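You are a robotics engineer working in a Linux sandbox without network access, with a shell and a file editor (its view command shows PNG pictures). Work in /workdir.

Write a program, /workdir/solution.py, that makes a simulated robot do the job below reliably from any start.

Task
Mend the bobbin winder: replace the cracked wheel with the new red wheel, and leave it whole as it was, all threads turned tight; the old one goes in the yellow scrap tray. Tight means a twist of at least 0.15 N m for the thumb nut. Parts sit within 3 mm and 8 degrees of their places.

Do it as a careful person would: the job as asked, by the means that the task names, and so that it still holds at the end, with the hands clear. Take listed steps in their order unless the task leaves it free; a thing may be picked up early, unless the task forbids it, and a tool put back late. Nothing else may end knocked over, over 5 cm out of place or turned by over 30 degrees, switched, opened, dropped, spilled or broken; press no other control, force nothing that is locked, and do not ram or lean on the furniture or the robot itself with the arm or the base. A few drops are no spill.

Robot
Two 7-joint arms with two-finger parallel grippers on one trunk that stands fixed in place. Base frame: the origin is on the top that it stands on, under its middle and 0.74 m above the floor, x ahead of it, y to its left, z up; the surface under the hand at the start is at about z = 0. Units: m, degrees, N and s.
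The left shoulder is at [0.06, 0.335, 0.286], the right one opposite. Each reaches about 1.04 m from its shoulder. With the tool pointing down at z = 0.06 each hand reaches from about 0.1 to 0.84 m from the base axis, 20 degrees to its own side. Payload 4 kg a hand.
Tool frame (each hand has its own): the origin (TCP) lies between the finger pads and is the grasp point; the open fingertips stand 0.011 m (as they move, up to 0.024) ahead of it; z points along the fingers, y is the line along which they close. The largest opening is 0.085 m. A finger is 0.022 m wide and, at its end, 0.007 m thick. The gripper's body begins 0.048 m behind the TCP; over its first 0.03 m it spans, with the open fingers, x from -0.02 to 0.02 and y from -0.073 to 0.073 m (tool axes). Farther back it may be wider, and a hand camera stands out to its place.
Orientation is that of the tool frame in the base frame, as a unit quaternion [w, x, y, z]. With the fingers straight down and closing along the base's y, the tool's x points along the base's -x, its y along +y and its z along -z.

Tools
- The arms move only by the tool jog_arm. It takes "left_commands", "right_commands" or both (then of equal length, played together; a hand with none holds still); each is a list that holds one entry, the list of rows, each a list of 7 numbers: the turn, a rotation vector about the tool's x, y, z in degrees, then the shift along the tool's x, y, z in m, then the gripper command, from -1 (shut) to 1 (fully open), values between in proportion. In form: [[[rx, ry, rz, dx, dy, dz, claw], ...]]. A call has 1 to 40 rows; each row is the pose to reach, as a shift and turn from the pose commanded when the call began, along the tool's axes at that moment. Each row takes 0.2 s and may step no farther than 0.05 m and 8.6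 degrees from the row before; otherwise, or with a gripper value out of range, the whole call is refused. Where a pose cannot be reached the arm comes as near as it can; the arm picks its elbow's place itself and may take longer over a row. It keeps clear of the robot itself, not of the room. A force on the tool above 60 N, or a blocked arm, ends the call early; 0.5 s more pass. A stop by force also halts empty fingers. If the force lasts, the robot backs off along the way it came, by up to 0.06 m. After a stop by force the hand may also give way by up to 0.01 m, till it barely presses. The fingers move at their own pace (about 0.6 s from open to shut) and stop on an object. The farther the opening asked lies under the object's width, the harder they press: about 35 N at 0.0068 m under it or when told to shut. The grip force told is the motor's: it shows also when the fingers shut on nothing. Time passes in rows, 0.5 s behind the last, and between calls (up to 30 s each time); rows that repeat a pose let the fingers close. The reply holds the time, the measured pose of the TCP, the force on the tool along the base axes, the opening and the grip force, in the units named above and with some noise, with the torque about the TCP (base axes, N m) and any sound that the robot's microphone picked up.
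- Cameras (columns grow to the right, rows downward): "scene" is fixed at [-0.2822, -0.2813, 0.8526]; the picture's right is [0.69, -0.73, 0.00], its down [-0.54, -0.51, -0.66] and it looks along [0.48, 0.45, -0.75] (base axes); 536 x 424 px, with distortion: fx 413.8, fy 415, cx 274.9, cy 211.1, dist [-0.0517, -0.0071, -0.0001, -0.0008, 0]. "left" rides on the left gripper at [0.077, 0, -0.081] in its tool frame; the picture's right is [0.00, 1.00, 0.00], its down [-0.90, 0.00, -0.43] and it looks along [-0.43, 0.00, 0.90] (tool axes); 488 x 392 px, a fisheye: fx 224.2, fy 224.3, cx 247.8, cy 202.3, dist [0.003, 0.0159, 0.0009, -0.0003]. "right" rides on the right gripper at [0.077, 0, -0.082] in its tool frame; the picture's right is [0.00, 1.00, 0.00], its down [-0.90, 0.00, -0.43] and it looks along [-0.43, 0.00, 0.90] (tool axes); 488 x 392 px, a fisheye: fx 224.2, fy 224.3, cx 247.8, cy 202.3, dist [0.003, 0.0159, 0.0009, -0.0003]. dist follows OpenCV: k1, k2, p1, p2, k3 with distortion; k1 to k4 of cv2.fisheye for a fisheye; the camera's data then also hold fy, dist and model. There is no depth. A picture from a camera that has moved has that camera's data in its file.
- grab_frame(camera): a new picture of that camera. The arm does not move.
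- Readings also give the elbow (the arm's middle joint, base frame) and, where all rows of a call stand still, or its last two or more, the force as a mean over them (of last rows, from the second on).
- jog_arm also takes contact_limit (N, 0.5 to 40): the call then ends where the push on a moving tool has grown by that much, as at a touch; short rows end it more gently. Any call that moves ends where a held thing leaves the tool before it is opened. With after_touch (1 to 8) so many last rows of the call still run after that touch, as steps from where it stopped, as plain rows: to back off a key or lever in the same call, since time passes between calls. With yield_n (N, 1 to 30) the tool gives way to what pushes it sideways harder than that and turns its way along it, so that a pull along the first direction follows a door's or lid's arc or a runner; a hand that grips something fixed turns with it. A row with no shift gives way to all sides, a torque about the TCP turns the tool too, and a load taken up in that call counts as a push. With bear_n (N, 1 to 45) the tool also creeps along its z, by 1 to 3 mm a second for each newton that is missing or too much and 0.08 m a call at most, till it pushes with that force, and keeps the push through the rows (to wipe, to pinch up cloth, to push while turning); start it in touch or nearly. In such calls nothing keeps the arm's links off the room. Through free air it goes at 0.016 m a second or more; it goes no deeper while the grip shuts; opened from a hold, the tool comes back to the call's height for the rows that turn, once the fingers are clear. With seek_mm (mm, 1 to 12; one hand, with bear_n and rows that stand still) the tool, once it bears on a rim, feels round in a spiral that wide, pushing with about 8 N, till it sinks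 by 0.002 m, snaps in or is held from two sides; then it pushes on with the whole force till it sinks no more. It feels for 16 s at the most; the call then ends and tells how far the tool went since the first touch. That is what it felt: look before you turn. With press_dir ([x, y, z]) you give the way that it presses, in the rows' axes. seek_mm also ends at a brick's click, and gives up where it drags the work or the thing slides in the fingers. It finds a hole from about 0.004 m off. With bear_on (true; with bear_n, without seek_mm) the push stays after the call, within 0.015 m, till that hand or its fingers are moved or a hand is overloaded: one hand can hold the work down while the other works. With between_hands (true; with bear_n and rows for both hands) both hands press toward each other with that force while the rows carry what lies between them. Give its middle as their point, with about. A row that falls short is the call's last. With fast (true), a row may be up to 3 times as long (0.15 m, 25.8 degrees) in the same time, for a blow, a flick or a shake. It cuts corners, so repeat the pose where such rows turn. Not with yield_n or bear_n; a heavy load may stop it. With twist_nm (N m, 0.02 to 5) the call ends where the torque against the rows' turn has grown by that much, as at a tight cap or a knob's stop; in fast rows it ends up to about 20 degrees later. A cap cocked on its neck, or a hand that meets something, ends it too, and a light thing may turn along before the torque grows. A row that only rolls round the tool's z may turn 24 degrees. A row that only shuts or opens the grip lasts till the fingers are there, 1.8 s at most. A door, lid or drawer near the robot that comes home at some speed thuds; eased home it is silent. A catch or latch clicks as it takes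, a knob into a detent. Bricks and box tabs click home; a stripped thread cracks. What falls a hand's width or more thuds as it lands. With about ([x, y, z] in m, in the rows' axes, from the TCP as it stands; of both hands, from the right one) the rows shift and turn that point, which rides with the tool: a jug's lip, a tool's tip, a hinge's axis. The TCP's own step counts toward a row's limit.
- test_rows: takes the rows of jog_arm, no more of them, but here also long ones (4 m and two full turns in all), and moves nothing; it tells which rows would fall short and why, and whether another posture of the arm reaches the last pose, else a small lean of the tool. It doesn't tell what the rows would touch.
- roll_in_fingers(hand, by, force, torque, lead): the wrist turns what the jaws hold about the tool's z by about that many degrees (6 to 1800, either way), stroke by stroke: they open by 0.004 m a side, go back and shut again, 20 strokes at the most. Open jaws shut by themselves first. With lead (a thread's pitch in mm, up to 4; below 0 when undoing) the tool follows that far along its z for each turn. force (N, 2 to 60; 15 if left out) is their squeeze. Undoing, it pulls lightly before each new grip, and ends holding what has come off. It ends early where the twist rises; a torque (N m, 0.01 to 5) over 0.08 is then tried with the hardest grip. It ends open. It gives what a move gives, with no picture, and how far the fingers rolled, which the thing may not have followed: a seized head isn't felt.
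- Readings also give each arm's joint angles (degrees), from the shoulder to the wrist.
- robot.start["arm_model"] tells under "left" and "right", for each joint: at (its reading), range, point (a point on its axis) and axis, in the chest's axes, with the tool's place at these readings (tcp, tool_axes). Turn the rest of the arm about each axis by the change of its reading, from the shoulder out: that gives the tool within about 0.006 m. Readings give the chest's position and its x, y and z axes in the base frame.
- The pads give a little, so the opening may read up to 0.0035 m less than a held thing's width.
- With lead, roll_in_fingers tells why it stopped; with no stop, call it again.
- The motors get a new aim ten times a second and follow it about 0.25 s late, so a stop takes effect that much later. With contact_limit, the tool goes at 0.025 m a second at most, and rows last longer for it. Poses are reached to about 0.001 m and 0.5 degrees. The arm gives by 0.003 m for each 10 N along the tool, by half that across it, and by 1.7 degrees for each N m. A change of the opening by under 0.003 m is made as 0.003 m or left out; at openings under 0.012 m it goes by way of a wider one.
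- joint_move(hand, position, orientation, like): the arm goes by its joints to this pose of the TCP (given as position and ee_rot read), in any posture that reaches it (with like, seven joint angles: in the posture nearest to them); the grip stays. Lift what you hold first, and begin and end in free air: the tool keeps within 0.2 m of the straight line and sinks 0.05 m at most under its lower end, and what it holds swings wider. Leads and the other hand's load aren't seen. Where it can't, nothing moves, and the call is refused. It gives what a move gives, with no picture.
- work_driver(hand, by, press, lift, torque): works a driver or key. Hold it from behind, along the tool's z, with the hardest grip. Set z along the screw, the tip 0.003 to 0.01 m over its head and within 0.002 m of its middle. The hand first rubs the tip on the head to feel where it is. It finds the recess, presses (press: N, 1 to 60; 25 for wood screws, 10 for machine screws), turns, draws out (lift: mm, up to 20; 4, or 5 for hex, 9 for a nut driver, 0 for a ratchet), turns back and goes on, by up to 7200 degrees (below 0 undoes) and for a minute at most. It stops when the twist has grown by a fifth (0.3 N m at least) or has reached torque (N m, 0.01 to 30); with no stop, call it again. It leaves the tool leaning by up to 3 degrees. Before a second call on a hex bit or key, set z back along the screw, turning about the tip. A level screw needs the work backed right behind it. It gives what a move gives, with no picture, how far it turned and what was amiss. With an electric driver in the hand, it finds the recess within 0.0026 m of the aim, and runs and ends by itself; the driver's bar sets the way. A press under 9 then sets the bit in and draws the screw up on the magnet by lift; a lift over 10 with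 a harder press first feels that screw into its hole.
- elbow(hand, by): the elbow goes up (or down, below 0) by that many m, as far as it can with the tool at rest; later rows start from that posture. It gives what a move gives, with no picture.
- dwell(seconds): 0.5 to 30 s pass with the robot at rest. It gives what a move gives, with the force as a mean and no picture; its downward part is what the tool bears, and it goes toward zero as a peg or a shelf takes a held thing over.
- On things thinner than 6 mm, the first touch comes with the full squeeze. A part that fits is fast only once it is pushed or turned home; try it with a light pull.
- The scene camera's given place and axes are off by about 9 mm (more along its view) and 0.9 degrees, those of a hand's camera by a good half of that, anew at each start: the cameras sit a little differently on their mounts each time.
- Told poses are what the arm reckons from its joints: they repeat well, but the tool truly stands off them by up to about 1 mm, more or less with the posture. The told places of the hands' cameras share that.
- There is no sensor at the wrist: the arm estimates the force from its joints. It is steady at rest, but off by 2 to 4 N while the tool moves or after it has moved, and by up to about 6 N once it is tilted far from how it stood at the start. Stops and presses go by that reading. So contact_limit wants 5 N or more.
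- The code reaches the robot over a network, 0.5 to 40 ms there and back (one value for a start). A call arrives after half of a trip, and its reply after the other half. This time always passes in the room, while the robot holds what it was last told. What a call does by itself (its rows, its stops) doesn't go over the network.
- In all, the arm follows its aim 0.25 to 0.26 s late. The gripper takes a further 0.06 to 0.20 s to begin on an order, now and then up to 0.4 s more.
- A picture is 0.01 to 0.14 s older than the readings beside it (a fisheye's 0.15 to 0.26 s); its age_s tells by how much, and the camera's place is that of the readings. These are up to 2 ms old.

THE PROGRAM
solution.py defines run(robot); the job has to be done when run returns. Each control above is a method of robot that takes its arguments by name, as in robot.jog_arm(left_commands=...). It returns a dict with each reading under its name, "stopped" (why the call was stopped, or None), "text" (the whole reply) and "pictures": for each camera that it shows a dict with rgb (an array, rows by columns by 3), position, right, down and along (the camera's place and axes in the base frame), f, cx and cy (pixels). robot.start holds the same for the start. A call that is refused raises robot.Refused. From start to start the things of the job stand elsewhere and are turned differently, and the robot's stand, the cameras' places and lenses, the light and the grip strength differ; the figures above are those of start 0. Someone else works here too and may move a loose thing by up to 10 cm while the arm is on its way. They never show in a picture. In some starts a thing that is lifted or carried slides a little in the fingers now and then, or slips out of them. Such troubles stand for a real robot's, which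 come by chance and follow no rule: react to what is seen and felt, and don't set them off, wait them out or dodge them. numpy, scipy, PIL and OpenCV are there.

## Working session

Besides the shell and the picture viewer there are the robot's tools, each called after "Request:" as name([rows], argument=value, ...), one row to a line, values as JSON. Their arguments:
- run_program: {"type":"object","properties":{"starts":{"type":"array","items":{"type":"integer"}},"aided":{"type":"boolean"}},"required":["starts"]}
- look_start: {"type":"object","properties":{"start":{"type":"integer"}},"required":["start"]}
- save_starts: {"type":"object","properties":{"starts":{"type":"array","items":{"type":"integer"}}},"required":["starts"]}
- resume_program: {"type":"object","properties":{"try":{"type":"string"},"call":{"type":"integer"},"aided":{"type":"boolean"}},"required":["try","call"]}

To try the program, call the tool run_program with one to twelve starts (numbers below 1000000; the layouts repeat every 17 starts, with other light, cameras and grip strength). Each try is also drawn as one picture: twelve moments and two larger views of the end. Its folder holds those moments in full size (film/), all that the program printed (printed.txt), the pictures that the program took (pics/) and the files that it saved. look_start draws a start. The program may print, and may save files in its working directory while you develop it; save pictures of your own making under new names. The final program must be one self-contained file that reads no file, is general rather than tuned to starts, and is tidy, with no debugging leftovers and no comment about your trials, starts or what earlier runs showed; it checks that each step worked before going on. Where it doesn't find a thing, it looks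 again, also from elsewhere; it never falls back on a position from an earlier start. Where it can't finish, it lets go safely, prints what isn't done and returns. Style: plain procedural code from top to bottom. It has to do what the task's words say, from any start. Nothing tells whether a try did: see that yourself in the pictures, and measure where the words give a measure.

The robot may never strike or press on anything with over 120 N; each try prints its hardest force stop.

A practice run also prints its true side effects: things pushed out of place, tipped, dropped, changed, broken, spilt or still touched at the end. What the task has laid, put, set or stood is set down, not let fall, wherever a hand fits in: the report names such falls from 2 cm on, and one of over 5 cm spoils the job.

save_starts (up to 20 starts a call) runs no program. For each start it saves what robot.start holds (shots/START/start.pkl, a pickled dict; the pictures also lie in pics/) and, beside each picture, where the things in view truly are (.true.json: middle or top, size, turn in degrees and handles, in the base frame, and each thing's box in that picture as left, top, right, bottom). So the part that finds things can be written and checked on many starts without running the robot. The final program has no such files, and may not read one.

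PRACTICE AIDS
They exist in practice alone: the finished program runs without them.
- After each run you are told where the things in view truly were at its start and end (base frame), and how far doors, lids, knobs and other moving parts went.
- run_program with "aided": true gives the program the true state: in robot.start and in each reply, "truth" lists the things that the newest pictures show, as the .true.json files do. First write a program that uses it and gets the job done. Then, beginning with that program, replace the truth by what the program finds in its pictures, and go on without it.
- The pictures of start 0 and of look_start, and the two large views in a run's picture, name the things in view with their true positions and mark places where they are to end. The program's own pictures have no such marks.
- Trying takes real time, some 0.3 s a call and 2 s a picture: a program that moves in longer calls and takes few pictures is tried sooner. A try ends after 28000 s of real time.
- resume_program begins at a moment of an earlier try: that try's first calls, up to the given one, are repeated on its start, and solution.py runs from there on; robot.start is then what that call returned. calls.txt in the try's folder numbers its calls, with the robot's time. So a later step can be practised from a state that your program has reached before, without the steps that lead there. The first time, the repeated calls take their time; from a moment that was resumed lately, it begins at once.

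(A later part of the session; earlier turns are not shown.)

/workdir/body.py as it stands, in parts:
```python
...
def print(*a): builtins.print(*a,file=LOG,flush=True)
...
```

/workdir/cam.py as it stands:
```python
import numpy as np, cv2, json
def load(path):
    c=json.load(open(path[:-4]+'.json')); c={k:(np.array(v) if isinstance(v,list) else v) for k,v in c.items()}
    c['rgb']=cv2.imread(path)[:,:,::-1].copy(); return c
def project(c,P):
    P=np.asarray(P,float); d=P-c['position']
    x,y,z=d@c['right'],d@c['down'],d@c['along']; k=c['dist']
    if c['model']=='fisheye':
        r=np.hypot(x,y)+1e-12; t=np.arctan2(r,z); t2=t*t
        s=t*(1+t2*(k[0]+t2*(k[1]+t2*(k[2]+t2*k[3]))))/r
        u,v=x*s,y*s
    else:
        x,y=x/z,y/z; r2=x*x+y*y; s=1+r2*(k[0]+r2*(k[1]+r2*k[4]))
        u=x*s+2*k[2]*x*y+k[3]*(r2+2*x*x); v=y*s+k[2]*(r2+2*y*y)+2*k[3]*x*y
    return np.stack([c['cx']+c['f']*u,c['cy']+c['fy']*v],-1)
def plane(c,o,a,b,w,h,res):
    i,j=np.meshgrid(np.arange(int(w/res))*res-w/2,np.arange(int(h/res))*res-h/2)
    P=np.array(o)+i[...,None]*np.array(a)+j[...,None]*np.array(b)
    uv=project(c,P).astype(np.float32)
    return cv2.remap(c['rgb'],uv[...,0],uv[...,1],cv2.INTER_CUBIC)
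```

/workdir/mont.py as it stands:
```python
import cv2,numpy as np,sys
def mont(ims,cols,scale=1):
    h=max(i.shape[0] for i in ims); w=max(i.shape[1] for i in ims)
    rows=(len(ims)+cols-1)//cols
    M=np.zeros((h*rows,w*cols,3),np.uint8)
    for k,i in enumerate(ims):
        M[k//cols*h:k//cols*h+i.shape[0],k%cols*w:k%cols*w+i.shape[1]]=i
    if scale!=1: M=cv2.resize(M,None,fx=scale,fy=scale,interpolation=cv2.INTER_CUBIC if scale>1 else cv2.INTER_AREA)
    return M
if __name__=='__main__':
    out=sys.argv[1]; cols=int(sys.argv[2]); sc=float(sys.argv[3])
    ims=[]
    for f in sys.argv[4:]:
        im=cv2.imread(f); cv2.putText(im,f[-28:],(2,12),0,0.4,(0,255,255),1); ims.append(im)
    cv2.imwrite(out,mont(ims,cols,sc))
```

```bash
cd /workdir; sed -n '331,$p' src/s4_job.py; cat src/dbg.py
```

```text
    room = np.minimum(bare_room(job, rims), beside(rims, blocks).min(axis=-1)).min(axis=-1)
    usable = ((room > 0.015) & handy(arm, places, [load.pitch, -load.pitch])
              & handy(taker, places, [0] if taker is job.worker else [0, -16, 16]))
    costs = 8 * np.hypot(*(places[:, :2] - near[:2]).T) - 80 * np.minimum(room, 0.04)
    if taker is not arm:
        costs += 30 * np.maximum(0, 0.2 - np.hypot(*(places[:, :2] - job.helper.shoulder[:2]).T))
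    best = np.flatnonzero(usable)[np.argsort(costs[usable])][:4000 if thing.length else 250]
    if not len(best):
        return None
    if thing.length:
        poses = np.vstack([carrying(load, [place], [place[3] - load.turn], [load.pitch]) for place in places[best]])
    else:
        poses = carrying(load, places[best], ALL_YAWS, [load.pitch])
    costs = np.repeat(costs[best], len(poses) // len(best)) + abs(wrap(poses[:, 3] - measured(arm)[3])) / 200
    return choose(job, arm, poses, costs, thing.width + 0.016, least=0.008)


def park(job, arm, near, taker):
    pose = parking_pose(job, arm, arm.load, near, taker)
    if pose is None:
        raise Stuck(f"there is no room to set the {arm.load.name} down")
    travel(job, arm, hover(pose))
    set_down(job, arm, pose, 0, 0.014)


def fetch(job, name):
    """Get a part level into the working hand, by way of a handier spot if it lies awkwardly."""
    for _ in range(7):
        arm = job.active
        if arm.load and arm is job.worker and not arm.load.pitch:
            return
        if arm.load:
            park(job, arm, job.places["winder"], job.worker)
        elif not pick(job, job.worker, name, [0]):
            take(job, name, [job.worker, job.helper])
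    raise Stuck(f"the {name} could not be brought within reach")


# ---------------------------------------------------------------- the thumb nuts

STROKE = 150
THREAD_TURN = 360 * THREAD_LENGTH / THREAD_PITCH


def stroke_middle(job, arm, pose):
    """The yaw about which the hand can swing a whole stroke at a nut."""
    balls, blocks = hand_balls(arm, 0.038), obstacles(job)
    outward = pose[3] - wrist_turn(arm, pose)
    sweeps = [grid(*pose[:3, None], outward + offset + np.linspace(-0.5, 0.5, 11) * (STROKE + 10), [0])
              for offset in (0, -20, 20, -40, 40, -60, 60)]
    sweeps.sort(key=lambda sweep: -min(0.025, clearance(sweep, balls[balls[:, 3] > 0.02], blocks).min()))
    for sweep in sweeps:
        if robot_agrees(arm, [sweep[0], sweep[-1]]):
            return sweep[5, 3]
    raise Stuck("there is no room to turn a thumb nut")


def nut_pose(job, name, yaw, unscrewed):
    """The grip on a nut that is so many degrees up its thread."""
    lift = THREAD_PITCH * np.clip(unscrewed, 0, THREAD_TURN) / 360
    return raised(grip_poses(job.seats[name], PARTS[name].width, [yaw], [0])[0], lift)


def regrip(job, arm, pose):
    """Open round a nut and swing to the pose."""
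    here = pose_of(*arm.aim)
    centred = np.array([*pose[:3], here[3], 0])
    poses = np.vstack([path(arm, [here, centred], 0.003), path(arm, [centred, pose], turn=16)])
    if follow(job, arm, poses, 0.036):
        raise Setback("the hand was blocked at a thumb nut")


def stroke(job, arm, name, middle, way, unscrewed, **options):
    """Turn a nut by one stroke, up (way 1) or down (-1). Tells how far, and if it was stopped."""
    start = nut_pose(job, name, middle - way * STROKE / 2, unscrewed)
    end = nut_pose(job, name, middle + way * STROKE / 2, unscrewed + way * STROKE)
    regrip(job, arm, start)
    stopped = follow(job, arm, np.vstack([start, path(arm, [start, end], turn=16)]), 0, free=False, **options)
    if abs(arm.width - PARTS[name].width) > 0.004:
        raise astray(job, name, "is not on its stud")
    return abs(wrap(measured(arm)[3] - start[3])), stopped


def lifts_off(job, arm):
    """Pull lightly at the nut in the fingers."""
    here = measured(arm)
    feel(job, arm, here, raised(here, 0.011), 7)
    return arm.position[2] > here[2] + 0.005


def unscrew(job, arm, name, pose):
    middle = stroke_middle(job, arm, pose)
    limit = job.threaded[name] + 2 * THREAD_TURN
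    while job.threaded[name] < limit:
        job.threaded[name] += stroke(job, arm, name, middle, 1, job.threaded[name])[0]
        if job.threaded[name] > THREAD_TURN + STROKE / 2:
            resting = arm.position[2]
            if lifts_off(job, arm):
                lift = THREAD_LENGTH + arm.position[2] - resting
                hold(job, arm, name, job.seats[name] + [0, 0, lift, 0], 0)
                del job.threaded[name]
                job.seated.discard(name)
                move(job, arm, [hover(at_height(measured(arm), pose[2]))], step=0.012)
                return
    raise Stuck(f"the {name} does not come off")


def start_thread(job, arm, name):
    """Stand the nut in the hand on its stud and turn it until the thread holds it."""
    on_tip = job.seats[name] + [0, 0, THREAD_LENGTH, 0]
    pose = choose(job, arm, carrying(arm.load, [on_tip], ALL_YAWS, [0]), 0, PARTS[name].width)
    if pose is None:
        raise Stuck(f"the {name}'s stud is out of reach")
    travel(job, arm, hover(pose))
    middle = stroke_middle(job, arm, pose)
    yaws = middle + np.linspace(0.5, -0.5, 20) * STROKE
    for attempt in range(3):
        move(job, arm, [hover(carrying(arm.load, [on_tip], yaws[:1], [0])[0])])
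        check_hold(arm)
        pose = carrying(arm.load, [on_tip], yaws[:1], [0])[0]
        move(job, arm, [raised(pose, 0.012)], step=0.015)
        feel(job, arm, raised(pose, 0.006), raised(pose, -0.005), 5, 0.001)
        if attempt or arm.position[2] > pose[2] + 0.0012:
            seek(job, arm, 5)
        follow(job, arm, carrying(arm.load, [load_place(arm)], yaws[1:], [0]), free=False, bear_n=4)
        if not lifts_off(job, arm):
            let_go(job, arm, 0.036, job.seats[name])
            job.threaded[name] = THREAD_TURN - STROKE
            job.seated.add(name)
            return
        rise(job, arm)
    park(job, arm, job.places["winder"], arm)
    raise Setback(f"the {name} did not take the thread")


def twist_reaches(job, arm, name, middle, torque):
    regrip(job, arm, nut_pose(job, name, middle + STROKE / 4, 0))
    reply = arm.robot.roll_in_fingers(hand=arm.name, by=60, force=25, torque=torque, lead=1000 * THREAD_PITCH)
    take_reading(arm, reply, 1)
    arm.opening = arm.width
    return "torque asked" in (reply["stopped"] or "")


def screw_down(job, arm, name):
    """Run a nut down its thread and tighten it."""
    pose = nut_pose(job, name, 0, job.threaded[name])
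    if np.linalg.norm(arm.position - pose[:3]) > 0.012:
        pose = plan_grip(job, arm, name, [0], 0.038)
        if pose is None:
            raise Stuck(f"the {name} is out of reach")
        travel(job, arm, hover(pose), 0.038)
        feel(job, arm, raised(pose, 0.008), raised(pose, 0.006), 8)
    middle = stroke_middle(job, arm, measured(arm))
    while job.threaded[name] > -THREAD_TURN / 2:
        turned, stopped = stroke(job, arm, name, middle, -1, job.threaded[name], twist_nm=0.2)
        job.threaded[name] -= turned
        if job.threaded[name] < -2 * STROKE or (stopped and job.threaded[name] < 2 * STROKE):
            twist_reaches(job, arm, name, middle, 0.32)
            if any(twist_reaches(job, arm, name, middle, torque) for torque in (0.24, 0.18)):
                job.threaded[name] = 0
                move(job, arm, [hover(measured(arm))], step=0.015)
                return
    raise Stuck(f"the {name} does not get tight")


# ---------------------------------------------------------------- the steps of the job

def seek(job, arm, force):
    """Let the part in the hand feel round for its pin."""
    jog(arm, still_rows(arm, 2), 1, bear_n=force, seek_mm=3)
    check_load(job, arm)


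def push_home(job, arm, pose, engages):
    """Lower a part onto its pin. Tells how far it stays over its seat."""
    move(job, arm, [raised(pose, engages + 0.006)], step=0.015)
    here = pose
    for attempt in range(3):
        start = at_height(here, min(arm.position[2], pose[2] + engages + 0.003))
        feel(job, arm, start, at_height(here, pose[2] - 0.004), 6, 0.002)
        if arm.position[2] > pose[2] + 0.002 and attempt < 2:
            before = arm.position[2]
            seek(job, arm, 7)
            if attempt and arm.position[2] > before - 0.001:
                break
        if arm.position[2] < pose[2] + 0.002:
            break
        here = measured(arm)
    return arm.position[2] - pose[2]


def put_on(job, arm, name):
    """Slide the part in the hand onto its pin and make sure that it sits."""
    thing, seat = PARTS[name], job.seats[name]
    if thing.turns:
        changes = np.array([0] if thing.length else [0, -60, 60, -120, 120, 180])
        yaws, costs = seat[3] - arm.load.turn + changes, abs(changes) / 10
    else:
        yaws, costs = seat[3] + np.array([0, 180]), 0
    pose = choose(job, arm, carrying(arm.load, [seat], yaws, [0]), costs, thing.width, least=-0.004)
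    if pose is None:
        raise Stuck(f"the seat of the {name} is out of reach")
    travel(job, arm, hover(pose))
    facing = pose[3] + arm.load.turn
    for twist in (0, 20, -20) if name == "crank" else (0, 0, 0):
        check_hold(arm)
        yaw = facing - arm.load.turn if thing.turns else pose[3]
        pose = carrying(arm.load, [seat], [yaw + twist], [0])[0]
        short = push_home(job, arm, pose, thing.engages)
        if short < min(0.006, thing.engages - 0.005):
            break
        feel(job, arm, measured(arm), at_height(measured(arm), pose[2] + thing.engages + 0.004), 16, 0.003)
        move(job, arm, [hover(pose)], step=0.015)
    else:
        park(job, arm, job.places["winder"], arm)
        raise Setback(f"the {name} did not go onto its pin")
    if twist:
        follow(job, arm, carrying(arm.load, [load_place(arm)], yaw + twist * np.linspace(0.8, 0, 5), [0]), free=False)
    let_go(job, arm, thing.width + 0.014, np.array([*seat[:3], facing]))
    move(job, arm, [hover(pose)], step=0.015)
    place, margin = sight(look(arm), name, job.places[name], 0.006)
    off = apart(place, seat)
    if (margin > 0.1 and off > 0.0035) if short < 0.002 else (margin < 0 or off > 0.0015):
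        raise astray(job, name, "does not sit right")
    job.seated.add(name)


def put_in_tray(job, arm):
    """Set the wheel in the hand down in the tray. Tells False if this hand cannot reach it."""
    name, load = arm.load.name, arm.load
    for _ in range(4):
        places = placed(job.places["tray"], grid([0, -0.012, 0.012, -0.022, 0.022], [0, -0.012, 0.012], [TRAY_FLOOR]))
        poses = carrying(load, places, ALL_YAWS, load.pitch + np.array([0, -7, 7, -14, 14, -21, 21]))
        poses[:, 2] += 0.017 * abs(np.sin(np.radians(poses[:, 4] - load.pitch)))
        walls = np.array(blocks_of("tray", job.places["tray"])[1:])
        room = clearance(poses, hand_balls(arm, 0.044), walls)
        poses, room = poses[room > 0.004], room[room > 0.004]
        costs = abs(poses[:, 4] - load.pitch) / 10 - 200 * np.minimum(room, 0.012)
        pose = choose(job, arm, poses, costs, 0.044, ["tray"], least=0.008)
        if pose is None:
            return False
        planned = job.places["tray"]
        travel(job, arm, raised(hover(pose), 0.02))
        if find(job, arm, "tray"):
            break
    else:
        raise Setback("the tray did not show twice in the same place")
    pose[:2] += job.places["tray"][:2] - planned[:2]
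    set_down(job, arm, pose, TRAY_FLOOR, 0.009)
    find(job, arm, "tray")
    find(job, arm, name)
    if beside(job.places[name], np.array(blocks_of("tray", job.places["tray"])[:1]))[0] > -0.005:
        raise astray(job, name, "is not in the tray")
    return True


def take_off(job, name):
    fetch(job, name)
    if name == "cover":
        job.reserved = []
    park(job, job.worker, job.places["winder"], job.worker)


def scrap(job, name):
    """Bring a part to the tray; where one hand cannot, it sets the part down for the other."""
    for _ in range(3):
        arms = [job.worker, job.helper] if job.active is job.worker else [job.helper, job.worker]
        if not job.active.load:
            take(job, name, arms)
        if put_in_tray(job, job.active):
            return
        other = job.helper if job.active is job.worker else job.worker
        park(job, job.active, job.places["tray"], other)
        use(job, other)
    raise Stuck("neither hand can reach the tray")


def put_back(job, name):
    if name not in job.threaded:
        fetch(job, name)
        (start_thread if name in NUTS else put_on)(job, job.worker, name)
    if name in NUTS:
        screw_down(job, job.worker, name)


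def get_ready(job):
    """Clear the idle hand away, learn where everything is, and keep room for the cover."""
    move(job, job.helper, [at_height(measured(job.helper), job.helper.home[2]), job.helper.home])
    move(job, job.worker, [at_height(measured(job.worker), HIGH)])
    surveyor, views = job.worker, survey(job)
    spans = [apart(seat_of(job.places["winder"], name), surveyor.shoulder) for name in NUTS]
    if min(spans) < 0.25 or max(spans) > 0.71:
        job.worker, job.helper = job.helper, job.worker
        use(job, job.worker)
    calibrate(job)
    job.seats = {name: seat_of(job.places["winder"], name) for name in PARTS}
    job.seated = set(PARTS) - {"red wheel"}
    job.places.update({name: job.seats[name] for name in job.seated})
    for view in views:
        view.position, view.axes = remounted(*view.told, surveyor.mount)
    if "leaflet" in job.places:
        job.places["leaflet"] = locate(views, LEAFLET, job.places["leaflet"], (0.03, 0.03, 0, 4), 0.008)[0]
    job.bare = map_bare_table(views)
    for name in ("tray", "red wheel"):
        sightings = [search(job, view, name, job.places["winder"], 0.45) for view in views]
        place, margin = max(sightings, key=lambda found: found[1])
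        job.places[name] = place if margin > 0 else look_elsewhere(job, job.worker, name)
    cover = SimpleNamespace(name="cover", offset=np.array([0, 0, 0.025]), turn=0, pitch=0)
    pose = parking_pose(job, job.worker, cover, job.places["winder"], job.worker)
    if pose is None:
        raise Stuck("there is no room to set the cover down")
    job.reserved = blocks_of("cover", np.array([*pose[:2], 0, pose[3]]))


STEPS = [
    ("find the winder, the red wheel and the tray", get_ready, ()),
    *[(f"take off the {name}", take_off, (name,)) for name in ("bobbin", "crank", *NUTS, "cover")],
    ("put the cracked wheel in the tray", scrap, ("cracked wheel",)),
    *[(f"fit the {name}", put_back, (name,)) for name in ("red wheel", "cover", *NUTS, "crank", "bobbin")]]


def persist(job, step, arguments):
    for _ in range(6):
        try:
            rise(job, job.active)
            return step(job, *arguments)
        except Setback as setback:
            trouble = setback
            if not job.active.load:
                grip(job, job.active, max(job.active.opening, job.active.width + 0.008))
    raise Stuck(str(trouble))


def clear_hands(job):
    """Set down whatever is still held and take the hand away from the work."""
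    arm = job.active
    for action in (lambda: rise(job, arm),
                   lambda: arm.load and park(job, arm, job.places["winder"], arm),
                   lambda: go_home(job, arm)):
        try:
            action()
        except (Setback, Stuck, arm.robot.Refused) as trouble:
            print(f"While clearing the hands: {trouble}")


def run(robot):
    worker, helper = sorted((make_arm(robot, name) for name in SHOULDERS), key=lambda arm: abs(arm.position[1]))
    outward = np.sign(helper.shoulder[1])
    helper.home = np.array([0.315, 0.585 * outward, 0.4, 45 * outward, 0])
    worker.home = np.array([*worker.position[:2], HIGH, bearing(worker.position - worker.shoulder), 0])
    job = SimpleNamespace(
        worker=worker, helper=helper, active=worker, places={}, seats={}, seated=set(), fallen=set(),
        turns={name: thing.grip for name, thing in PARTS.items()}, threaded={name: 0 for name in NUTS},
        taken=[], reserved=[], bare=None)
    for index, (_, step, arguments) in enumerate(STEPS):
        try:
            persist(job, step, arguments)
        except (Stuck, robot.Refused) as trouble:
            clear_hands(job)
            print(f"Stopped because {trouble}. Not done: " + "; ".join(what for what, _, _ in STEPS[index:]) + ".")
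            return
    clear_hands(job)
    print("The winder is mended and the cracked wheel is in the tray.")


# ================= development logging (not part of the final program)
import time as _time, pickle as _pickle, traceback as _tb
_LOG = open('log.txt', 'w'); _T = SimpleNamespace(t=0.0, t0=_time.time(), truth=[], calls=0, job=None, pic=0, recs=[])
def _log(*a): print('%6.1f' % _T.t, *a, file=_LOG, flush=True)
def _f(p, k=4): return None if p is None else [round(float(x), k if i < 3 else 1) for i, x in enumerate(p)]
_NAMES = {'bobbin': 'orange bobbin', 'crank': 'crank wheel', 'first nut': 'thumb nut', 'second nut': 'thumb nut', 'cover': 'winder cover', 'tray': 'yellow scrap tray'}
def _true(name, near):
    c = [t for t in _T.truth if t['name'] == _NAMES.get(name, name)]
    if not c: return ''
    t = min(c, key=lambda t: apart(t['centre'], near))
    return 'TRUE %s z%s yaw %s tilt %s d=%s' % (t["centre"][:2], t["foot_top_z"], t["yaw"], t["tilt"], [round(1000 * float(near[i] - t["centre"][i]), 1) for i in (0, 1)])
class _Spy:
    def __init__(s, r): s.r = r; s.start = r.start; s.Refused = r.Refused
    def __getattr__(s, n):
        def call(**k):
            t0 = _time.time()
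            try: r = getattr(s.r, n)(**k)
            except s.Refused as e:
                _log('REFUSED', n, e, {a: b for a, b in k.items()}); raise
            _T.calls += 1; _T.t = r.get('time_s', _T.t)
            if n == 'grab_frame':
                _T.truth = r.get('truth', []); _T.pic = _T.calls; _log('  pic', _T.calls, k['camera'])
                _T.recs.append(dict(call=_T.calls, camera=k['camera'], truth=_T.truth, pic={a: b for a, b in r['pictures'][k['camera']].items() if a != 'rgb'}))
            elif n == 'test_rows':
                if 'every row' not in r['text']: _log('  test:', r['text'].replace('\n', ' ')[:170])
            else:
                h = k.get('hand') or ('left' if 'left_commands' in k else 'right')
                w, x, y, z = r[h + '_ee_rot']; rows = k.get(h + '_commands', [[]])[0]
                extra = [l for l in r['text'].split('\n') if not l.startswith(('left_', 'right_', 'chest', 'time_s', 'stopped', 'mean force')) and 'elbow' not in l]
                _log('  #%d' % _T.calls, h[0], n[:3], len(rows), {a: b for a, b in k.items() if 'commands' not in a and a != 'hand'} or '', _f(pose_of(r[h + '_position'], Rotation.from_quat([x, y, z, w]))), 'w', r[h + '_gripper_width'], r[h + '_finger_force'], 'F', r[h + '_wrist_force'], 'el', _f(r[h + '_elbow'], 2), ('STOP ' + r['stopped'][:130]) if r['stopped'] else '', ' | '.join(extra)[:260])
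            return r
        return call
def _wrap(name, say):
    f = globals()[name]
    def g(*a, **k):
        t0 = _time.process_time()
        try: r = f(*a, **k)
        except (Setback, Stuck) as e:
            if not getattr(e, 'said', 0): _log('!!', type(e).__name__, e, 'in', name); e.said = 1
            raise
        m = say(r, *a, **k)
        if m: _log(name, m, 'cpu %.1f' % (_time.process_time() - t0) if _time.process_time() - t0 > 1 else '')
        return r
    globals()[name] = g
def _note(kind, name, **k):
    if _T.recs:
        arms = [a for a in (_T.job.worker, _T.job.helper) if a.name == _T.recs[-1]['camera']]
        _T.recs[-1].setdefault('uses', []).append(dict(kind=kind, name=name, mount=arms[0].mount, position=arms[0].position, quat=arms[0].rotation.as_quat(), places=dict(_T.job.places), **k))
_wrap('survey', lambda r, job: {n: _f(p) for n, p in job.places.items()})
_wrap('fit_mount', lambda r, *a: (np.round(r[0][:3] * 1000, 1), np.round(np.degrees(r[0][3:]), 2), _f(r[1]), round(r[1][3], 2)))
_wrap('search', lambda r, job, view, name, around, reach: _note('search', name, around=around, result=r) or (name, _f(r[0]), round(r[1], 2), _true(name, r[0])))
_wrap('sight', lambda r, view, name, place, reach: _note('sight', name, around=place, result=r) or (name, _f(r[0]), round(r[1], 2), 'moved', np.round((r[0][:2] - place[:2]) * 1000, 1), _true(name, r[0])))
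_wrap('choose', lambda r, job, arm, *a, **k: arm.name + ' ' + str(_f(r)))
_wrap('find_route', lambda r, *a: (r is None or len(r) > 1) and str(r and [_f(c, 3) for c in r]))
_wrap('push_home', lambda r, job, arm, pose, e: 'short %.1f side %s' % (r * 1000, np.round((arm.position - pose[:3])[:2] * 1000, 1)))
_wrap('stroke_middle', lambda r, job, arm, pose: 'rel %.0f' % wrap(r - pose[3] + wrist_turn(arm, pose)))
_wrap('lifts_off', lambda r, job, arm: '%s %s' % (r, job.threaded))
_wrap('twist_reaches', lambda r, job, arm, name, *a: (arm.robot.grab_frame(camera=arm.name) if _AIDED else 0, '%s %s %s' % (r, job.threaded, _true(name, job.seats[name])))[1])
for _n in ('pick', 'put_on', 'park', 'set_down', 'put_in_tray', 'start_thread', 'screw_down', 'unscrew', 'travel', 'move', 'follow', 'look_elsewhere', 'calibrate'): _wrap(_n, lambda *a, **k: None)
_check_hold = check_hold
def check_hold(arm):
    b, t = arm.load.offset.copy(), arm.load.turn
    _check_hold(arm); _note('hold', arm.load.name, before=b, turn=t, after=arm.load.offset)
    _log('check_hold', arm.load.name, np.round(b * 1000, 1), round(t, 1), '->', np.round(arm.load.offset * 1000, 1), round(arm.load.turn, 1), _true(arm.load.name, load_place(arm)))
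_hold = hold
def hold(job, arm, name, place, pitch):
    _hold(job, arm, name, place, pitch)
    if _AIDED and name in job.seated and name not in NUTS:
        keep = arm.load.offset, arm.load.turn
        check_hold(arm); _log('   seat by grip minus seat', np.round((load_place(arm) - place) * [1000, 1000, 1000, 1], 1))
        arm.load.offset, arm.load.turn = keep
_persist = persist
def persist(job, step, arguments):
    _T.job = job
    _log('=====', step.__name__, arguments, 'real %.0f' % (_time.time() - _T.t0))
    try: _persist(job, step, arguments)
    finally:
        _pickle.dump(_T.recs, open('recs.pkl', 'wb'))
    if step is get_ready:
        _log({n: _f(p) for n, p in job.places.items() if n not in job.seated}, 'reserved', _f(job.reserved[0][:3]))
        np.save('bare.npy', job.bare.astype(np.float16))
_run = run
def run(robot):
    global _AIDED
    _AIDED = 'truth' in robot.start
    try: _run(_Spy(robot))
    except Exception:
        _log(_tb.format_exc()); print(_tb.format_exc()[-600:])
    _log('end real %.0f' % (_time.time() - _T.t0))
```

```bash
cd /workdir; cat ev.py t5.py t6.py lg.sh; ls runs; ls runs/011_* | head -40; cat shots/8/*.true.json | head -c 2500; ls shots/8 shots/8/*
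```

```text
import pickle, glob, sys, numpy as np
from dev import *
from types import SimpleNamespace as NS
g=module('s1_head.py','s2_vision.py','s3_motion.py','s4_job.py'); globals().update({k:v for k,v in g.items() if not k.startswith('__')})
NAMES={'bobbin':'orange bobbin','crank':'crank wheel','first nut':'thumb nut','second nut':'thumb nut','cover':'winder cover','tray':'yellow scrap tray'}
def recs(run):
    r=pickle.load(open(f'runs/{run}/recs.pkl','rb'))
    files=sorted([f for f in glob.glob(f'runs/{run}/pics/*.png') if '/000_' not in f],key=lambda f:int(f.split('/')[-1].split('_')[0]))
    cams=[(f,json.load(open(f[:-4]+'.json'))) for f in files]; i=0
    for x in r:
        while i<len(cams) and not (np.allclose(cams[i][1]['position'],x['pic']['position'],atol=2e-4) and np.allclose(cams[i][1]['right'],x['pic']['right'],atol=2e-3)): i+=1
        if i>=len(cams): break
        x['truth']=[t for t in x['truth'] if 'centre' in t]; x['file']=cams[i][0]; i+=1
        x['pic']['rgb']=cv2.imread(x['file'])[:,:,::-1].copy()
        yield x
from ev import *
import collections
res=collections.defaultdict(list)
for run in sys.argv[1:]:
  for x in recs(run):
    if 'uses' not in x or x['call']<25: continue
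    u=x['uses'][0]
    if u['kind']=='hold': continue
    view=make_view(x['pic'],u['mount'])
    for name in ['bobbin','crank','first nut','cracked wheel','red wheel','tray','cover']:
        places={k:v for k,v in u['places'].items() if NAMES.get(k,k)!=NAMES.get(name,name)}
        job=NS(places=places,fallen=set())
        tr=[t for t in x['truth'] if t['name']==NAMES.get(name,name)]
        p,m=search(job,view,name,np.array([*u['position'][:2],0,0]),0.14)
        ok=any(apart(t['centre'],p)<0.012 for t in tr)
        near=min(x['truth'],key=lambda t:apart(t['centre'],p))
        res[name].append((round(m,2),ok,run[4:],x['file'][-14:],near['name'] if apart(near['centre'],p)<0.03 else '-'))
for n,r in res.items():
    print(n,'true',sorted(m for m,ok,*_ in r if ok)); print('   false',sorted([(m,*o) for m,ok,*o in r if not ok],reverse=True)[:4])
from ev import *
import ast
for run,pl in (('010_start1',None),('010_start11',None)):
    R=list(pickle.load(open(f'runs/{run}/recs.pkl','rb'))); u=[x for x in R if 'uses' in x][-1]['uses'][-1]
    class Rb:
        start={h+k:v for h,p in (('left',[0.24,-0.262,0.09]),('right',[0.315,-0.585,0.4])) for k,v in (('_position',p),('_ee_rot',[0,0.383,0.924,0]),('_gripper_width',0.034))}
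        def test_rows(s,**k): return {'text':'every row is in reach'}
    L,Rr=make_arm(Rb(),'left'),make_arm(Rb(),'right')
    job=NS(worker=L,helper=Rr,places=u['places'],taken=[],reserved=[],bare=np.load(f'runs/{run}/bare.npy').astype(np.float32))
    L.load=NS(name='cracked wheel',offset=np.array([0,0,0.026]),turn=0,pitch=0)
    t=time.time(); p=parking_pose(job,L,L.load,job.places['tray'],Rr); print(measured(L),p,time.time()-t)
    job.places['cracked wheel']=np.array([*p[:2],0,0]); job.seated=set()
    print(plan_grip(job,Rr,'cracked wheel',ALL_PITCHES,0.058))
#!/bin/bash
# lg.sh run [from to] : summary, or all lines in a time span
if [ -z "$2" ]; then grep -v '^ *[0-9.]* *#\|  pic \|find_route' runs/$1/log.txt; else awk -v a=$2 -v b=$3 '$1>=a && $1<=b' runs/$1/log.txt; fi | sed -E 's/np\.float64\(([^)]*)\)/\1/g; s/(left|right) joints allow a turn about the tool.s z of: /J/; s/; the commanded pose[^J]*//; s/stopped in row/row/; s/the force on the tool changed by as much as was asked/touch/; s/\((left|right) hand\)//' | cut -c1-${W:-230}
002_start0
003_start0
004_start0
005_start0
006_start0
007_start0
008_start1
008_start10
008_start11
008_start14
008_start16
008_start3
008_start4
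008_start6
009_start0
009_start2
009_start3
009_start8
010_start1
010_start11
010_start2
010_start3
011_start1
011_start10
011_start11
011_start12
011_start14
011_start16
011_start2
011_start4
011_start5
011_start6
011_start7
011_start8
runs/011_start1:
bare.npy
calls.txt
film
film.png
log.txt
pics
printed.txt
recs.pkl
solution.py

runs/011_start10:
bare.npy
calls.txt
film
film.png
log.txt
pics
printed.txt
recs.pkl
solution.py

runs/011_start11:
bare.npy
calls.txt
film
film.png
log.txt
pics
printed.txt
recs.pkl
solution.py

runs/011_start12:
calls.txt
film
film.png
log.txt
pics
printed.txt
shots/8/start.pkl

shots/8:
pics
start.pkl

shots/8/pics:
000_left.json
000_left.png
000_left.true.json
000_right.json
000_right.png
000_right.true.json
000_scene.json
000_scene.png
000_scene.true.jsoncat: 'shots/8/*.true.json': No such file or directory
```

View /workdir/start0/pics/000_scene.png

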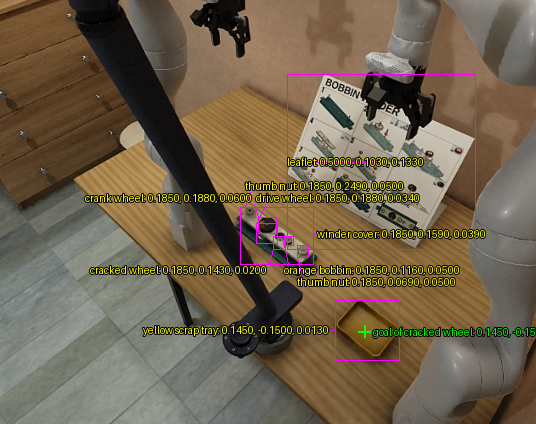

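```bash
cd /workdir; cat dev.py; cat lay.py; python3 - <<'E'
import json,glob,pickle
for s in range(17):
    T={}
    for f in glob.glob(f'shots/{s}/pics/*.true.json'):
        d=json.load(open(f)); d=d if isinstance(d,list) else d.get('things',d)
        for t in d:
            if 'centre' in t: T[(t['name'],tuple(t['centre']))]=t
    st=pickle.load(open(f'shots/{s}/start.pkl','rb'))
    print(s,st['left_position'],st['right_position'],[(n[:7],c[:2],t['yaw']) for (n,c),t in T.items() if n in('winder cover','red wheel','yellow scrap tray','leaflet')], sorted({n for n,c in T}-{'winder cover','red wheel','yellow scrap tray','leaflet','thumb nut','crank wheel','drive wheel','cracked wheel','orange bobbin'}))
E
```

```text
import numpy as np, cv2, json, glob, time, sys
from cam import load
from mont import mont
def module(*parts):
    g={}
    exec(''.join(open('/workdir/src/'+p).read() for p in parts),g); return g
def draw(g,view,rgb,shape,place,scale=3,size=None,colour=(0,255,0)):
    P=g['placed'](np.array(place,float),shape.points); u,v=g['project'](view,P)
    im=cv2.resize(rgb[:,:,::-1],None,fx=scale,fy=scale,interpolation=cv2.INTER_CUBIC)
    for a,b in zip(u,v): cv2.circle(im,(int((a+.5)*scale*16-8),int((b+.5)*scale*16-8)),14,colour,-1,cv2.LINE_AA,4)
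    if size:
        cx,cy=int(u.mean()*scale),int(v.mean()*scale); w,h=size
        im=cv2.copyMakeBorder(im,h,h,w,w,0)[max(0,cy+h-h//2):cy+h+h//2,max(0,cx+w-w//2):cx+w+w//2]
    return im
import json,glob,pickle,sys
for s in range(17):
    th={}
    for c in ['scene','right','left']:
        d=json.load(open(f'shots/{s}/pics/000_{c}.true.json'))
        for t in d['things']:
            th[(t['name'],tuple(t.get('centre',t.get('top'))))]=t
    d=pickle.load(open(f'shots/{s}/start.pkl','rb'))
    print('start',s,'L',d['left_position'],'R',d['right_position'],'chest',d['chest position'],'cam',d['pictures']['scene']['position'])
    for k in sorted(th):
        t=th[k]; print('    ',k,t['size'],t['yaw'],t.get('tilt'),t.get('foot_top_z'))
0 [0.3731, 0.5043, 0.3386] [0.3761, 0.0187, 0.3421] [('red whe', (0.1, 0.186), -117.0), ('winder ', (0.185, 0.159), -90.0), ('leaflet', (0.5, 0.103), -87.0), ('yellow ', (0.145, -0.15), -90.0)] ['winding spindle']
1 [0.4555, -0.0622, 0.3662] [0.3588, -0.4935, 0.3357] [('red whe', (0.001, -0.168), -28.0), ('winder ', (0.23, -0.252), -45.0), ('leaflet', (0.413, -0.079), -33.0), ('yellow ', (0.421, -0.499), -45.0)] []
2 [0.4592, -0.018, 0.3668] [0.4369, -0.5167, 0.3112] [('red whe', (0.073, -0.126), 15.0), ('winder ', (0.23, -0.252), -45.0), ('leaflet', (0.371, -0.116), -45.0), ('yellow ', (0.367, -0.378), 32.0)] []
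3 [0.4147, 0.6279, 0.2795] [0.372, 0.0553, 0.3179] [('red whe', (0.003, 0.21), 159.0), ('winder ', (0.185, 0.159), -90.0), ('leaflet', (0.478, 0.202), -80.0), ('yellow ', (0.145, -0.15), -90.0)] ['winding spindle']
4 [0.4578, -0.0407, 0.3667] [0.4341, -0.6134, 0.2594] [('red whe', (0.302, -0.199), -90.0), ('winder ', (0.23, -0.252), -45.0), ('leaflet', (0.456, -0.109), -46.0), ('yellow ', (0.205, -0.373), -129.0)] []
5 [0.4547, -0.0688, 0.3666] [0.4072, -0.477, 0.3024] [('red whe', (0.061, -0.168), 33.0), ('winder ', (0.23, -0.252), -45.0), ('leaflet', (0.414, -0.051), -41.0), ('yellow ', (0.386, -0.348), 81.0)] []
6 [0.4579, -0.0406, 0.3662] [0.4922, -0.607, 0.2853] [('red whe', (0.263, -0.176), -139.0), ('winder ', (0.23, -0.252), -45.0), ('leaflet', (0.352, -0.044), -48.0), ('yellow ', (0.421, -0.499), -45.0)] ['winding spindle']
7 [0.4562, -0.0591, 0.3621] [0.3696, -0.5057, 0.3459] [('red whe', (0.089, -0.113), -41.0), ('winder ', (0.23, -0.252), -45.0), ('leaflet', (0.365, 0.015), -62.0), ('yellow ', (0.421, -0.499), -45.0)] []
8 [0.3691, -0.0716, 0.3416] [0.4859, -0.5117, 0.3135] [('red whe', (0.146, -0.084), -178.0), ('winder ', (0.231, -0.252), -45.0), ('leaflet', (0.447, -0.081), -36.0), ('yellow ', (0.421, -0.499), -45.0)] []
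9 [0.4593, -0.0214, 0.3633] [0.3865, -0.4931, 0.3542] [('red whe', (0.246, -0.123), -38.0), ('winder ', (0.23, -0.252), -45.0), ('leaflet', (0.526, -0.128), -38.0), ('yellow ', (0.421, -0.499), -45.0)] []
10 [0.3685, 0.4573, 0.3237] [0.376, 0.0095, 0.3567] [('red whe', (0.029, 0.205), -111.0), ('winder ', (0.185, 0.059), -90.0), ('leaflet', (0.477, -0.052), -97.0), ('yellow ', (0.233, -0.113), 50.0)] ['winding spindle']
11 [0.4527, -0.0766, 0.3664] [0.4029, -0.4259, 0.3008] [('red whe', (0.172, -0.412), 58.0), ('winder ', (0.23, -0.252), -45.0), ('yellow ', (0.421, -0.499), -45.0), ('leaflet', (0.328, -0.098), -36.0)] []
12 [0.4577, -0.0419, 0.3669] [0.3679, -0.5072, 0.3326] [('red whe', (0.047, -0.17), 28.0), ('winder ', (0.23, -0.252), -45.0), ('leaflet', (0.386, -0.111), -38.0), ('yellow ', (0.421, -0.499), -45.0)] ['winding spindle']
13 [0.4561, -0.0589, 0.3663] [0.4575, -0.5972, 0.2908] [('red whe', (0.157, -0.094), 34.0), ('winder ', (0.23, -0.252), -45.0), ('leaflet', (0.493, -0.141), -60.0), ('yellow ', (0.421, -0.499), -45.0)] []
14 [0.4767, 0.5016, 0.2684] [0.374, 0.039, 0.325] [('red whe', (0.049, 0.192), 152.0), ('winder ', (0.185, 0.159), -90.0), ('leaflet', (0.494, 0.206), -86.0), ('yellow ', (0.145, -0.15), -90.0)] ['winding spindle']
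15 [0.4581, -0.0427, 0.3665] [0.3735, -0.5769, 0.3669] [('red whe', (0.08, -0.096), -12.0), ('winder ', (0.23, -0.252), -45.0), ('leaflet', (0.451, -0.039), -34.0), ('yellow ', (0.284, -0.416), -63.0)] []
16 [0.4593, -0.0164, 0.3664] [0.4241, -0.6343, 0.2772] [('red whe', (0.065, -0.193), 80.0), ('winder ', (0.23, -0.252), -45.0), ('leaflet', (0.349, -0.142), -45.0), ('yellow ', (0.311, -0.409), -171.0)] []
```

```bash
cd /workdir; for s in 5 6 8 16; do echo == $s; W=260 ./lg.sh 011_start$s | tail -14; done
```

```text
== 5
 364.8 choose left [0.3817, -0.3403, 0.0312, 315.0, 7.0] 
 364.8 !! Setback there is no clear way for the left hand in travel
 366.0 choose left [0.3817, -0.3403, 0.0312, 315.0, 7.0] 
 366.0 !! Setback there is no clear way for the left hand in travel
 366.0 choose left [0.3817, -0.3403, 0.0312, 315.0, 7.0] 
 366.0 !! Setback there is no clear way for the left hand in travel
 366.0 choose left [0.3817, -0.3403, 0.0312, 315.0, 7.0] 
 366.0 !! Setback there is no clear way for the left hand in travel
 366.0 choose left [0.3817, -0.3403, 0.0312, 315.0, 7.0] 
 366.0 !! Setback there is no clear way for the left hand in travel
 366.0 choose left [0.3817, -0.3403, 0.0312, 315.0, 7.0] 
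 366.0 !! Setback there is no clear way for the left hand in travel
 366.0 choose left [-0.0088, -0.1323, 0.0253, 300.0, 0.0] 
 383.1 end real 830
== 6
 427.4 choose left [0.3637, -0.2817, 0.0259, 240.0, 0.0] 
 428.8 search ('cracked wheel', [0.3635, -0.2812, 0.0, 0.0], 0.27, 'TRUE [0.365, -0.28] z[0.0, 0.012] yaw -120.0 tilt 0 d=[-1.5, -1.2]') 
 428.8 sight ('cracked wheel', [0.3632, -0.2806, 0.0, 239.9], 0.38, 'moved', array([-0.5,  1.1]), 'TRUE [0.365, -0.28] z[0.0, 0.012] yaw -120.0 tilt 0 d=[-1.8, -0.6]') 
 435.3 choose left None 
 435.3 choose left [0.3643, -0.2822, 0.0259, 240.0, 0.0] 
 445.4 !! Setback there is no clear way for the left hand in travel
 446.4 choose left [0.3643, -0.2823, 0.0259, 240.0, 0.0] 
 447.7 search ('cracked wheel', [0.3629, -0.282, 0.0, 0.0], 0.26, 'TRUE [0.365, -0.282] z[0.0, 0.012] yaw -120.0 tilt 0 d=[-2.1, 0.0]') 
 447.7 sight ('cracked wheel', [0.3629, -0.2821, 0.0, 239.9], 0.37, 'moved', array([-1.4,  0.3]), 'TRUE [0.365, -0.282] z[0.0, 0.012] yaw -120.0 tilt 0 d=[-2.1, -0.1]') 
 454.0 choose left None 
 454.0 choose left [0.3642, -0.2823, 0.0259, 240.0, 0.0] 
 463.5 !! Setback there is no clear way for the left hand in travel
 464.6 !! Setback there is no clear way for the left hand in travel
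 464.6 end real 955
== 8
 350.7 choose left [0.1545, -0.0112, 0.0254, 315.0, 0.0] 
 365.0 choose right None 
 366.2 choose left [0.1545, -0.0116, 0.0259, 315.0, 0.0] 
 369.4 search ('cracked wheel', [0.1557, -0.012, 0.0, 0.0], 0.31, 'TRUE [0.156, -0.012] z[0.0, 0.012] yaw -45.0 tilt 0 d=[-0.3, -0.0]') 
 369.4 sight ('cracked wheel', [0.1557, -0.0119, 0.0, -44.7], 0.39, 'moved', array([ 1.2, -0.3]), 'TRUE [0.156, -0.012] z[0.0, 0.012] yaw -45.0 tilt 0 d=[-0.3, 0.1]') 
 375.9 choose left None 
 375.9 choose left [0.1398, -0.0116, 0.0262, 315.0, 0.0] 
 387.8 choose right None 
 389.0 choose left [0.1389, -0.0113, 0.0259, 300.0, 0.0] 
 392.1 search ('cracked wheel', [0.139, -0.0111, 0.0, 0.0], 0.23, 'TRUE [0.139, -0.011] z[0.0, 0.012] yaw -45.0 tilt 0 d=[0.0, -0.1]') 
 392.1 sight ('cracked wheel', [0.139, -0.0111, 0.0, -44.7], 0.32, 'moved', array([0.1, 0.2]), 'TRUE [0.139, -0.011] z[0.0, 0.012] yaw -45.0 tilt 0 d=[0.0, -0.1]') 
 398.7 choose left None 
 398.7 choose left [0.1398, -0.0117, 0.0255, 300.0, 0.0] 
 411.4 end real 843
== 16
  50.7 choose left [0.2098, -0.2312, 0.0693, 224.7, 0.0] 
  60.7 check_hold crank [-0.   0.  25.7] 90.0 -> [ 0.   0.2 25.7] 89.3 TRUE [0.21, -0.231] z[0.044, 0.076] yaw -45.0 tilt 1 d=[-0.3, -0.2]
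  60.7    seat by grip minus seat [-1.000e-01  0.000e+00  0.000e+00  3.593e+02]
  64.1 choose left [-0.0999, -0.1019, 0.0257, 225.0, 0.0] 
  77.1 ===== take_off ('first nut',) real 192
  78.2 choose left [0.1668, -0.1879, 0.0697, 285.0, 0.0] 
  87.4 stroke_middle rel 60 
 192.3 lifts_off True {'first nut': 2253.8530650436446, 'second nut': 0} 
 193.7 choose left [0.4703, -0.0118, 0.0266, 30.0, 0.0] 
 209.8 ===== take_off ('second nut',) real 504
 210.9 choose left None 
 210.9 choose left None 
 215.0 choose right None 
 216.0 end real 515
```

```bash
cd /workdir; python3 mont.py v/m.png 3 1 shots/8/pics/000_scene.png shots/16/pics/000_scene.png shots/11/pics/000_scene.png $(ls runs/011_start16/pics/*.png | sed -n 4,6p); ls runs/011_start16/pics | head -20; cat runs/011_start16/log.txt | head -30 | cut -c1-250
```

```text
000_left.json
000_left.png
000_right.json
000_right.png
000_scene.json
000_scene.png
005_left.json
005_left.png
008_left.json
008_left.png
010_left.json
010_left.png
014_left.json
014_left.png
017_left.json
017_left.png
021_left.json
021_left.png
024_left.json
024_left.png
   0.0 ===== get_ready () real 0
   5.2   #1 r jog 23  [0.3146, -0.5856, 0.4002, -44.7, 0.0] w 0.0851 0.1 F [0.1, -0.5, -1.1] el [0.09, -0.37, 0.7]  right joints allow a turn about the tool's z of: [170.0, -180.0]
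   6.1   #2 l jog 2  [0.4595, -0.0166, 0.3697, 179.9, 0.0] w 0.0851 0.1 F [0.5, 0.5, 0.1] el [0.23, 0.19, 0.65]  left joints allow a turn about the tool's z of: [40.0, -340.0]
   8.2   #3 l jog 8  [0.2702, -0.1501, 0.3697, 213.7, -0.1] w 0.0851 0.1 F [0.6, 0.6, 1.9] el [0.14, 0.14, 0.65]  left joints allow a turn about the tool's z of: [100.0, -280.0]
   8.2   pic 4 left
  11.0   #5 l jog 11  [0.2698, -0.1498, 0.3702, -66.4, 0.0] w 0.0851 0.0 F [1.5, 1.2, 2.2] el [0.12, 0.12, 0.65]  left joints allow a turn about the tool's z of: [180.0, -200.0]
  11.0   pic 6 left
  13.7   #7 l jog 11  [0.2706, -0.1498, 0.37, 13.4, -0.1] w 0.0851 0.0 F [1.2, 0.3, 0.3] el [0.09, 0.11, 0.64]  left joints allow a turn about the tool's z of: [260.0, -120.0]
  13.7   pic 8 left
  13.7 survey {'winder': [0.2294, -0.2538, 0.0, -45.7], 'leaflet': [0.2772, -0.2102, 0.0, -45.9]} cpu 2.4
  13.7 choose left [0.1945, -0.218, 0.125, 44.3, 0.0] 
  18.5   #10 l jog 9  [0.194, -0.218, 0.1244, 44.4, -0.1] w 0.0851 0.0 F [0.2, 1.1, 1.0] el [0.04, 0.02, 0.57]  left joints allow a turn about the tool's z of: [330.0, -80.0]
  18.5   pic 11 left
  18.5 choose left [0.2644, -0.2896, 0.125, 44.3, 0.0] 
  19.9   #13 l jog 4  [0.2647, -0.2892, 0.1252, 44.4, 0.0] w 0.0851 0.0 F [1.1, 1.7, 1.6] el [0.1, -0.03, 0.5]  left joints allow a turn about the tool's z of: [300.0, -80.0]
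  19.9   pic 14 left
  19.9 choose left [0.2294, -0.2538, 0.125, -45.7, 0.0] 
  23.1   #16 l jog 13  [0.2293, -0.2538, 0.1254, -45.6, 0.1] w 0.0851 0.1 F [1.3, -1.2, 0.9] el [0.11, 0.01, 0.56]  left joints allow a turn about the tool's z of: [230.0, -180.0]
  23.1   pic 17 left
  23.1 choose left [0.2434, -0.2681, 0.125, -135.7, 0.0] 
  26.3   #19 l jog 13  [0.2435, -0.2678, 0.1242, 224.0, -0.1] w 0.0851 0.1 F [-0.8, -1.3, 0.4] el [0.17, 0.02, 0.54]  left joints allow a turn about the tool's z of: [130.0, -260.0]
  26.3   pic 20 left
  26.3 fit_mount (array([-0.8, -1.5, -1.9]), array([-0.29, -0.18,  0.14]), [0.2302, -0.2518, 0.0, -45.3], np.float64(-45.27)) 
  26.3 search ('tray', [0.3103, -0.4053, 0.0, 10.9], 0.55, 'TRUE [0.311, -0.409] z[0.0, 0.025] yaw -171.0 tilt 0 d=[-0.7, 3.7]') 
  26.3 search ('tray', [0.3098, -0.4014, 0.0, 9.7], 0.34, 'TRUE [0.311, -0.409] z[0.0, 0.025] yaw -171.0 tilt 0 d=[-1.2, 7.6]') 
  26.3 search ('tray', [0.3105, -0.405, 0.0, 8.2], 0.6, 'TRUE [0.311, -0.409] z[0.0, 0.025] yaw -171.0 tilt 0 d=[-0.5, 4.0]') 
  26.3 search ('red wheel', [0.0671, -0.1916, 0.0, 0.0], 0.28, 'TRUE [0.065, -0.193] z[0.0, 0.012] yaw 80.0 tilt 0 d=[2.1, 1.4]') 
  26.3 search ('red wheel', [0.0705, -0.1912, 0.0, 0.0], 0.18, 'TRUE [0.065, -0.193] z[0.0, 0.012] yaw 80.0 tilt 0 d=[5.5, 1.8]') 
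  26.3 search ('red wheel', [0.0696, -0.1888, 0.0, 0.0], 0.17, 'TRUE [0.065, -0.193] z[0.0, 0.012] yaw 80.0 tilt 0 d=[4.6, 4.2]') 
  26.3 find_route [[0.243, -0.268, 0.125, 224.2, -0.1], [0.187, -0.207, 0.125, 224.2, -0.1], [0.187, -0.207, 0.125, 209.7, 0.0], [-0.01, -0.147, 0.125, 209.7, 0.0], [-0.01, -0.147, 0.09, 209.7, 0.0]] 
```

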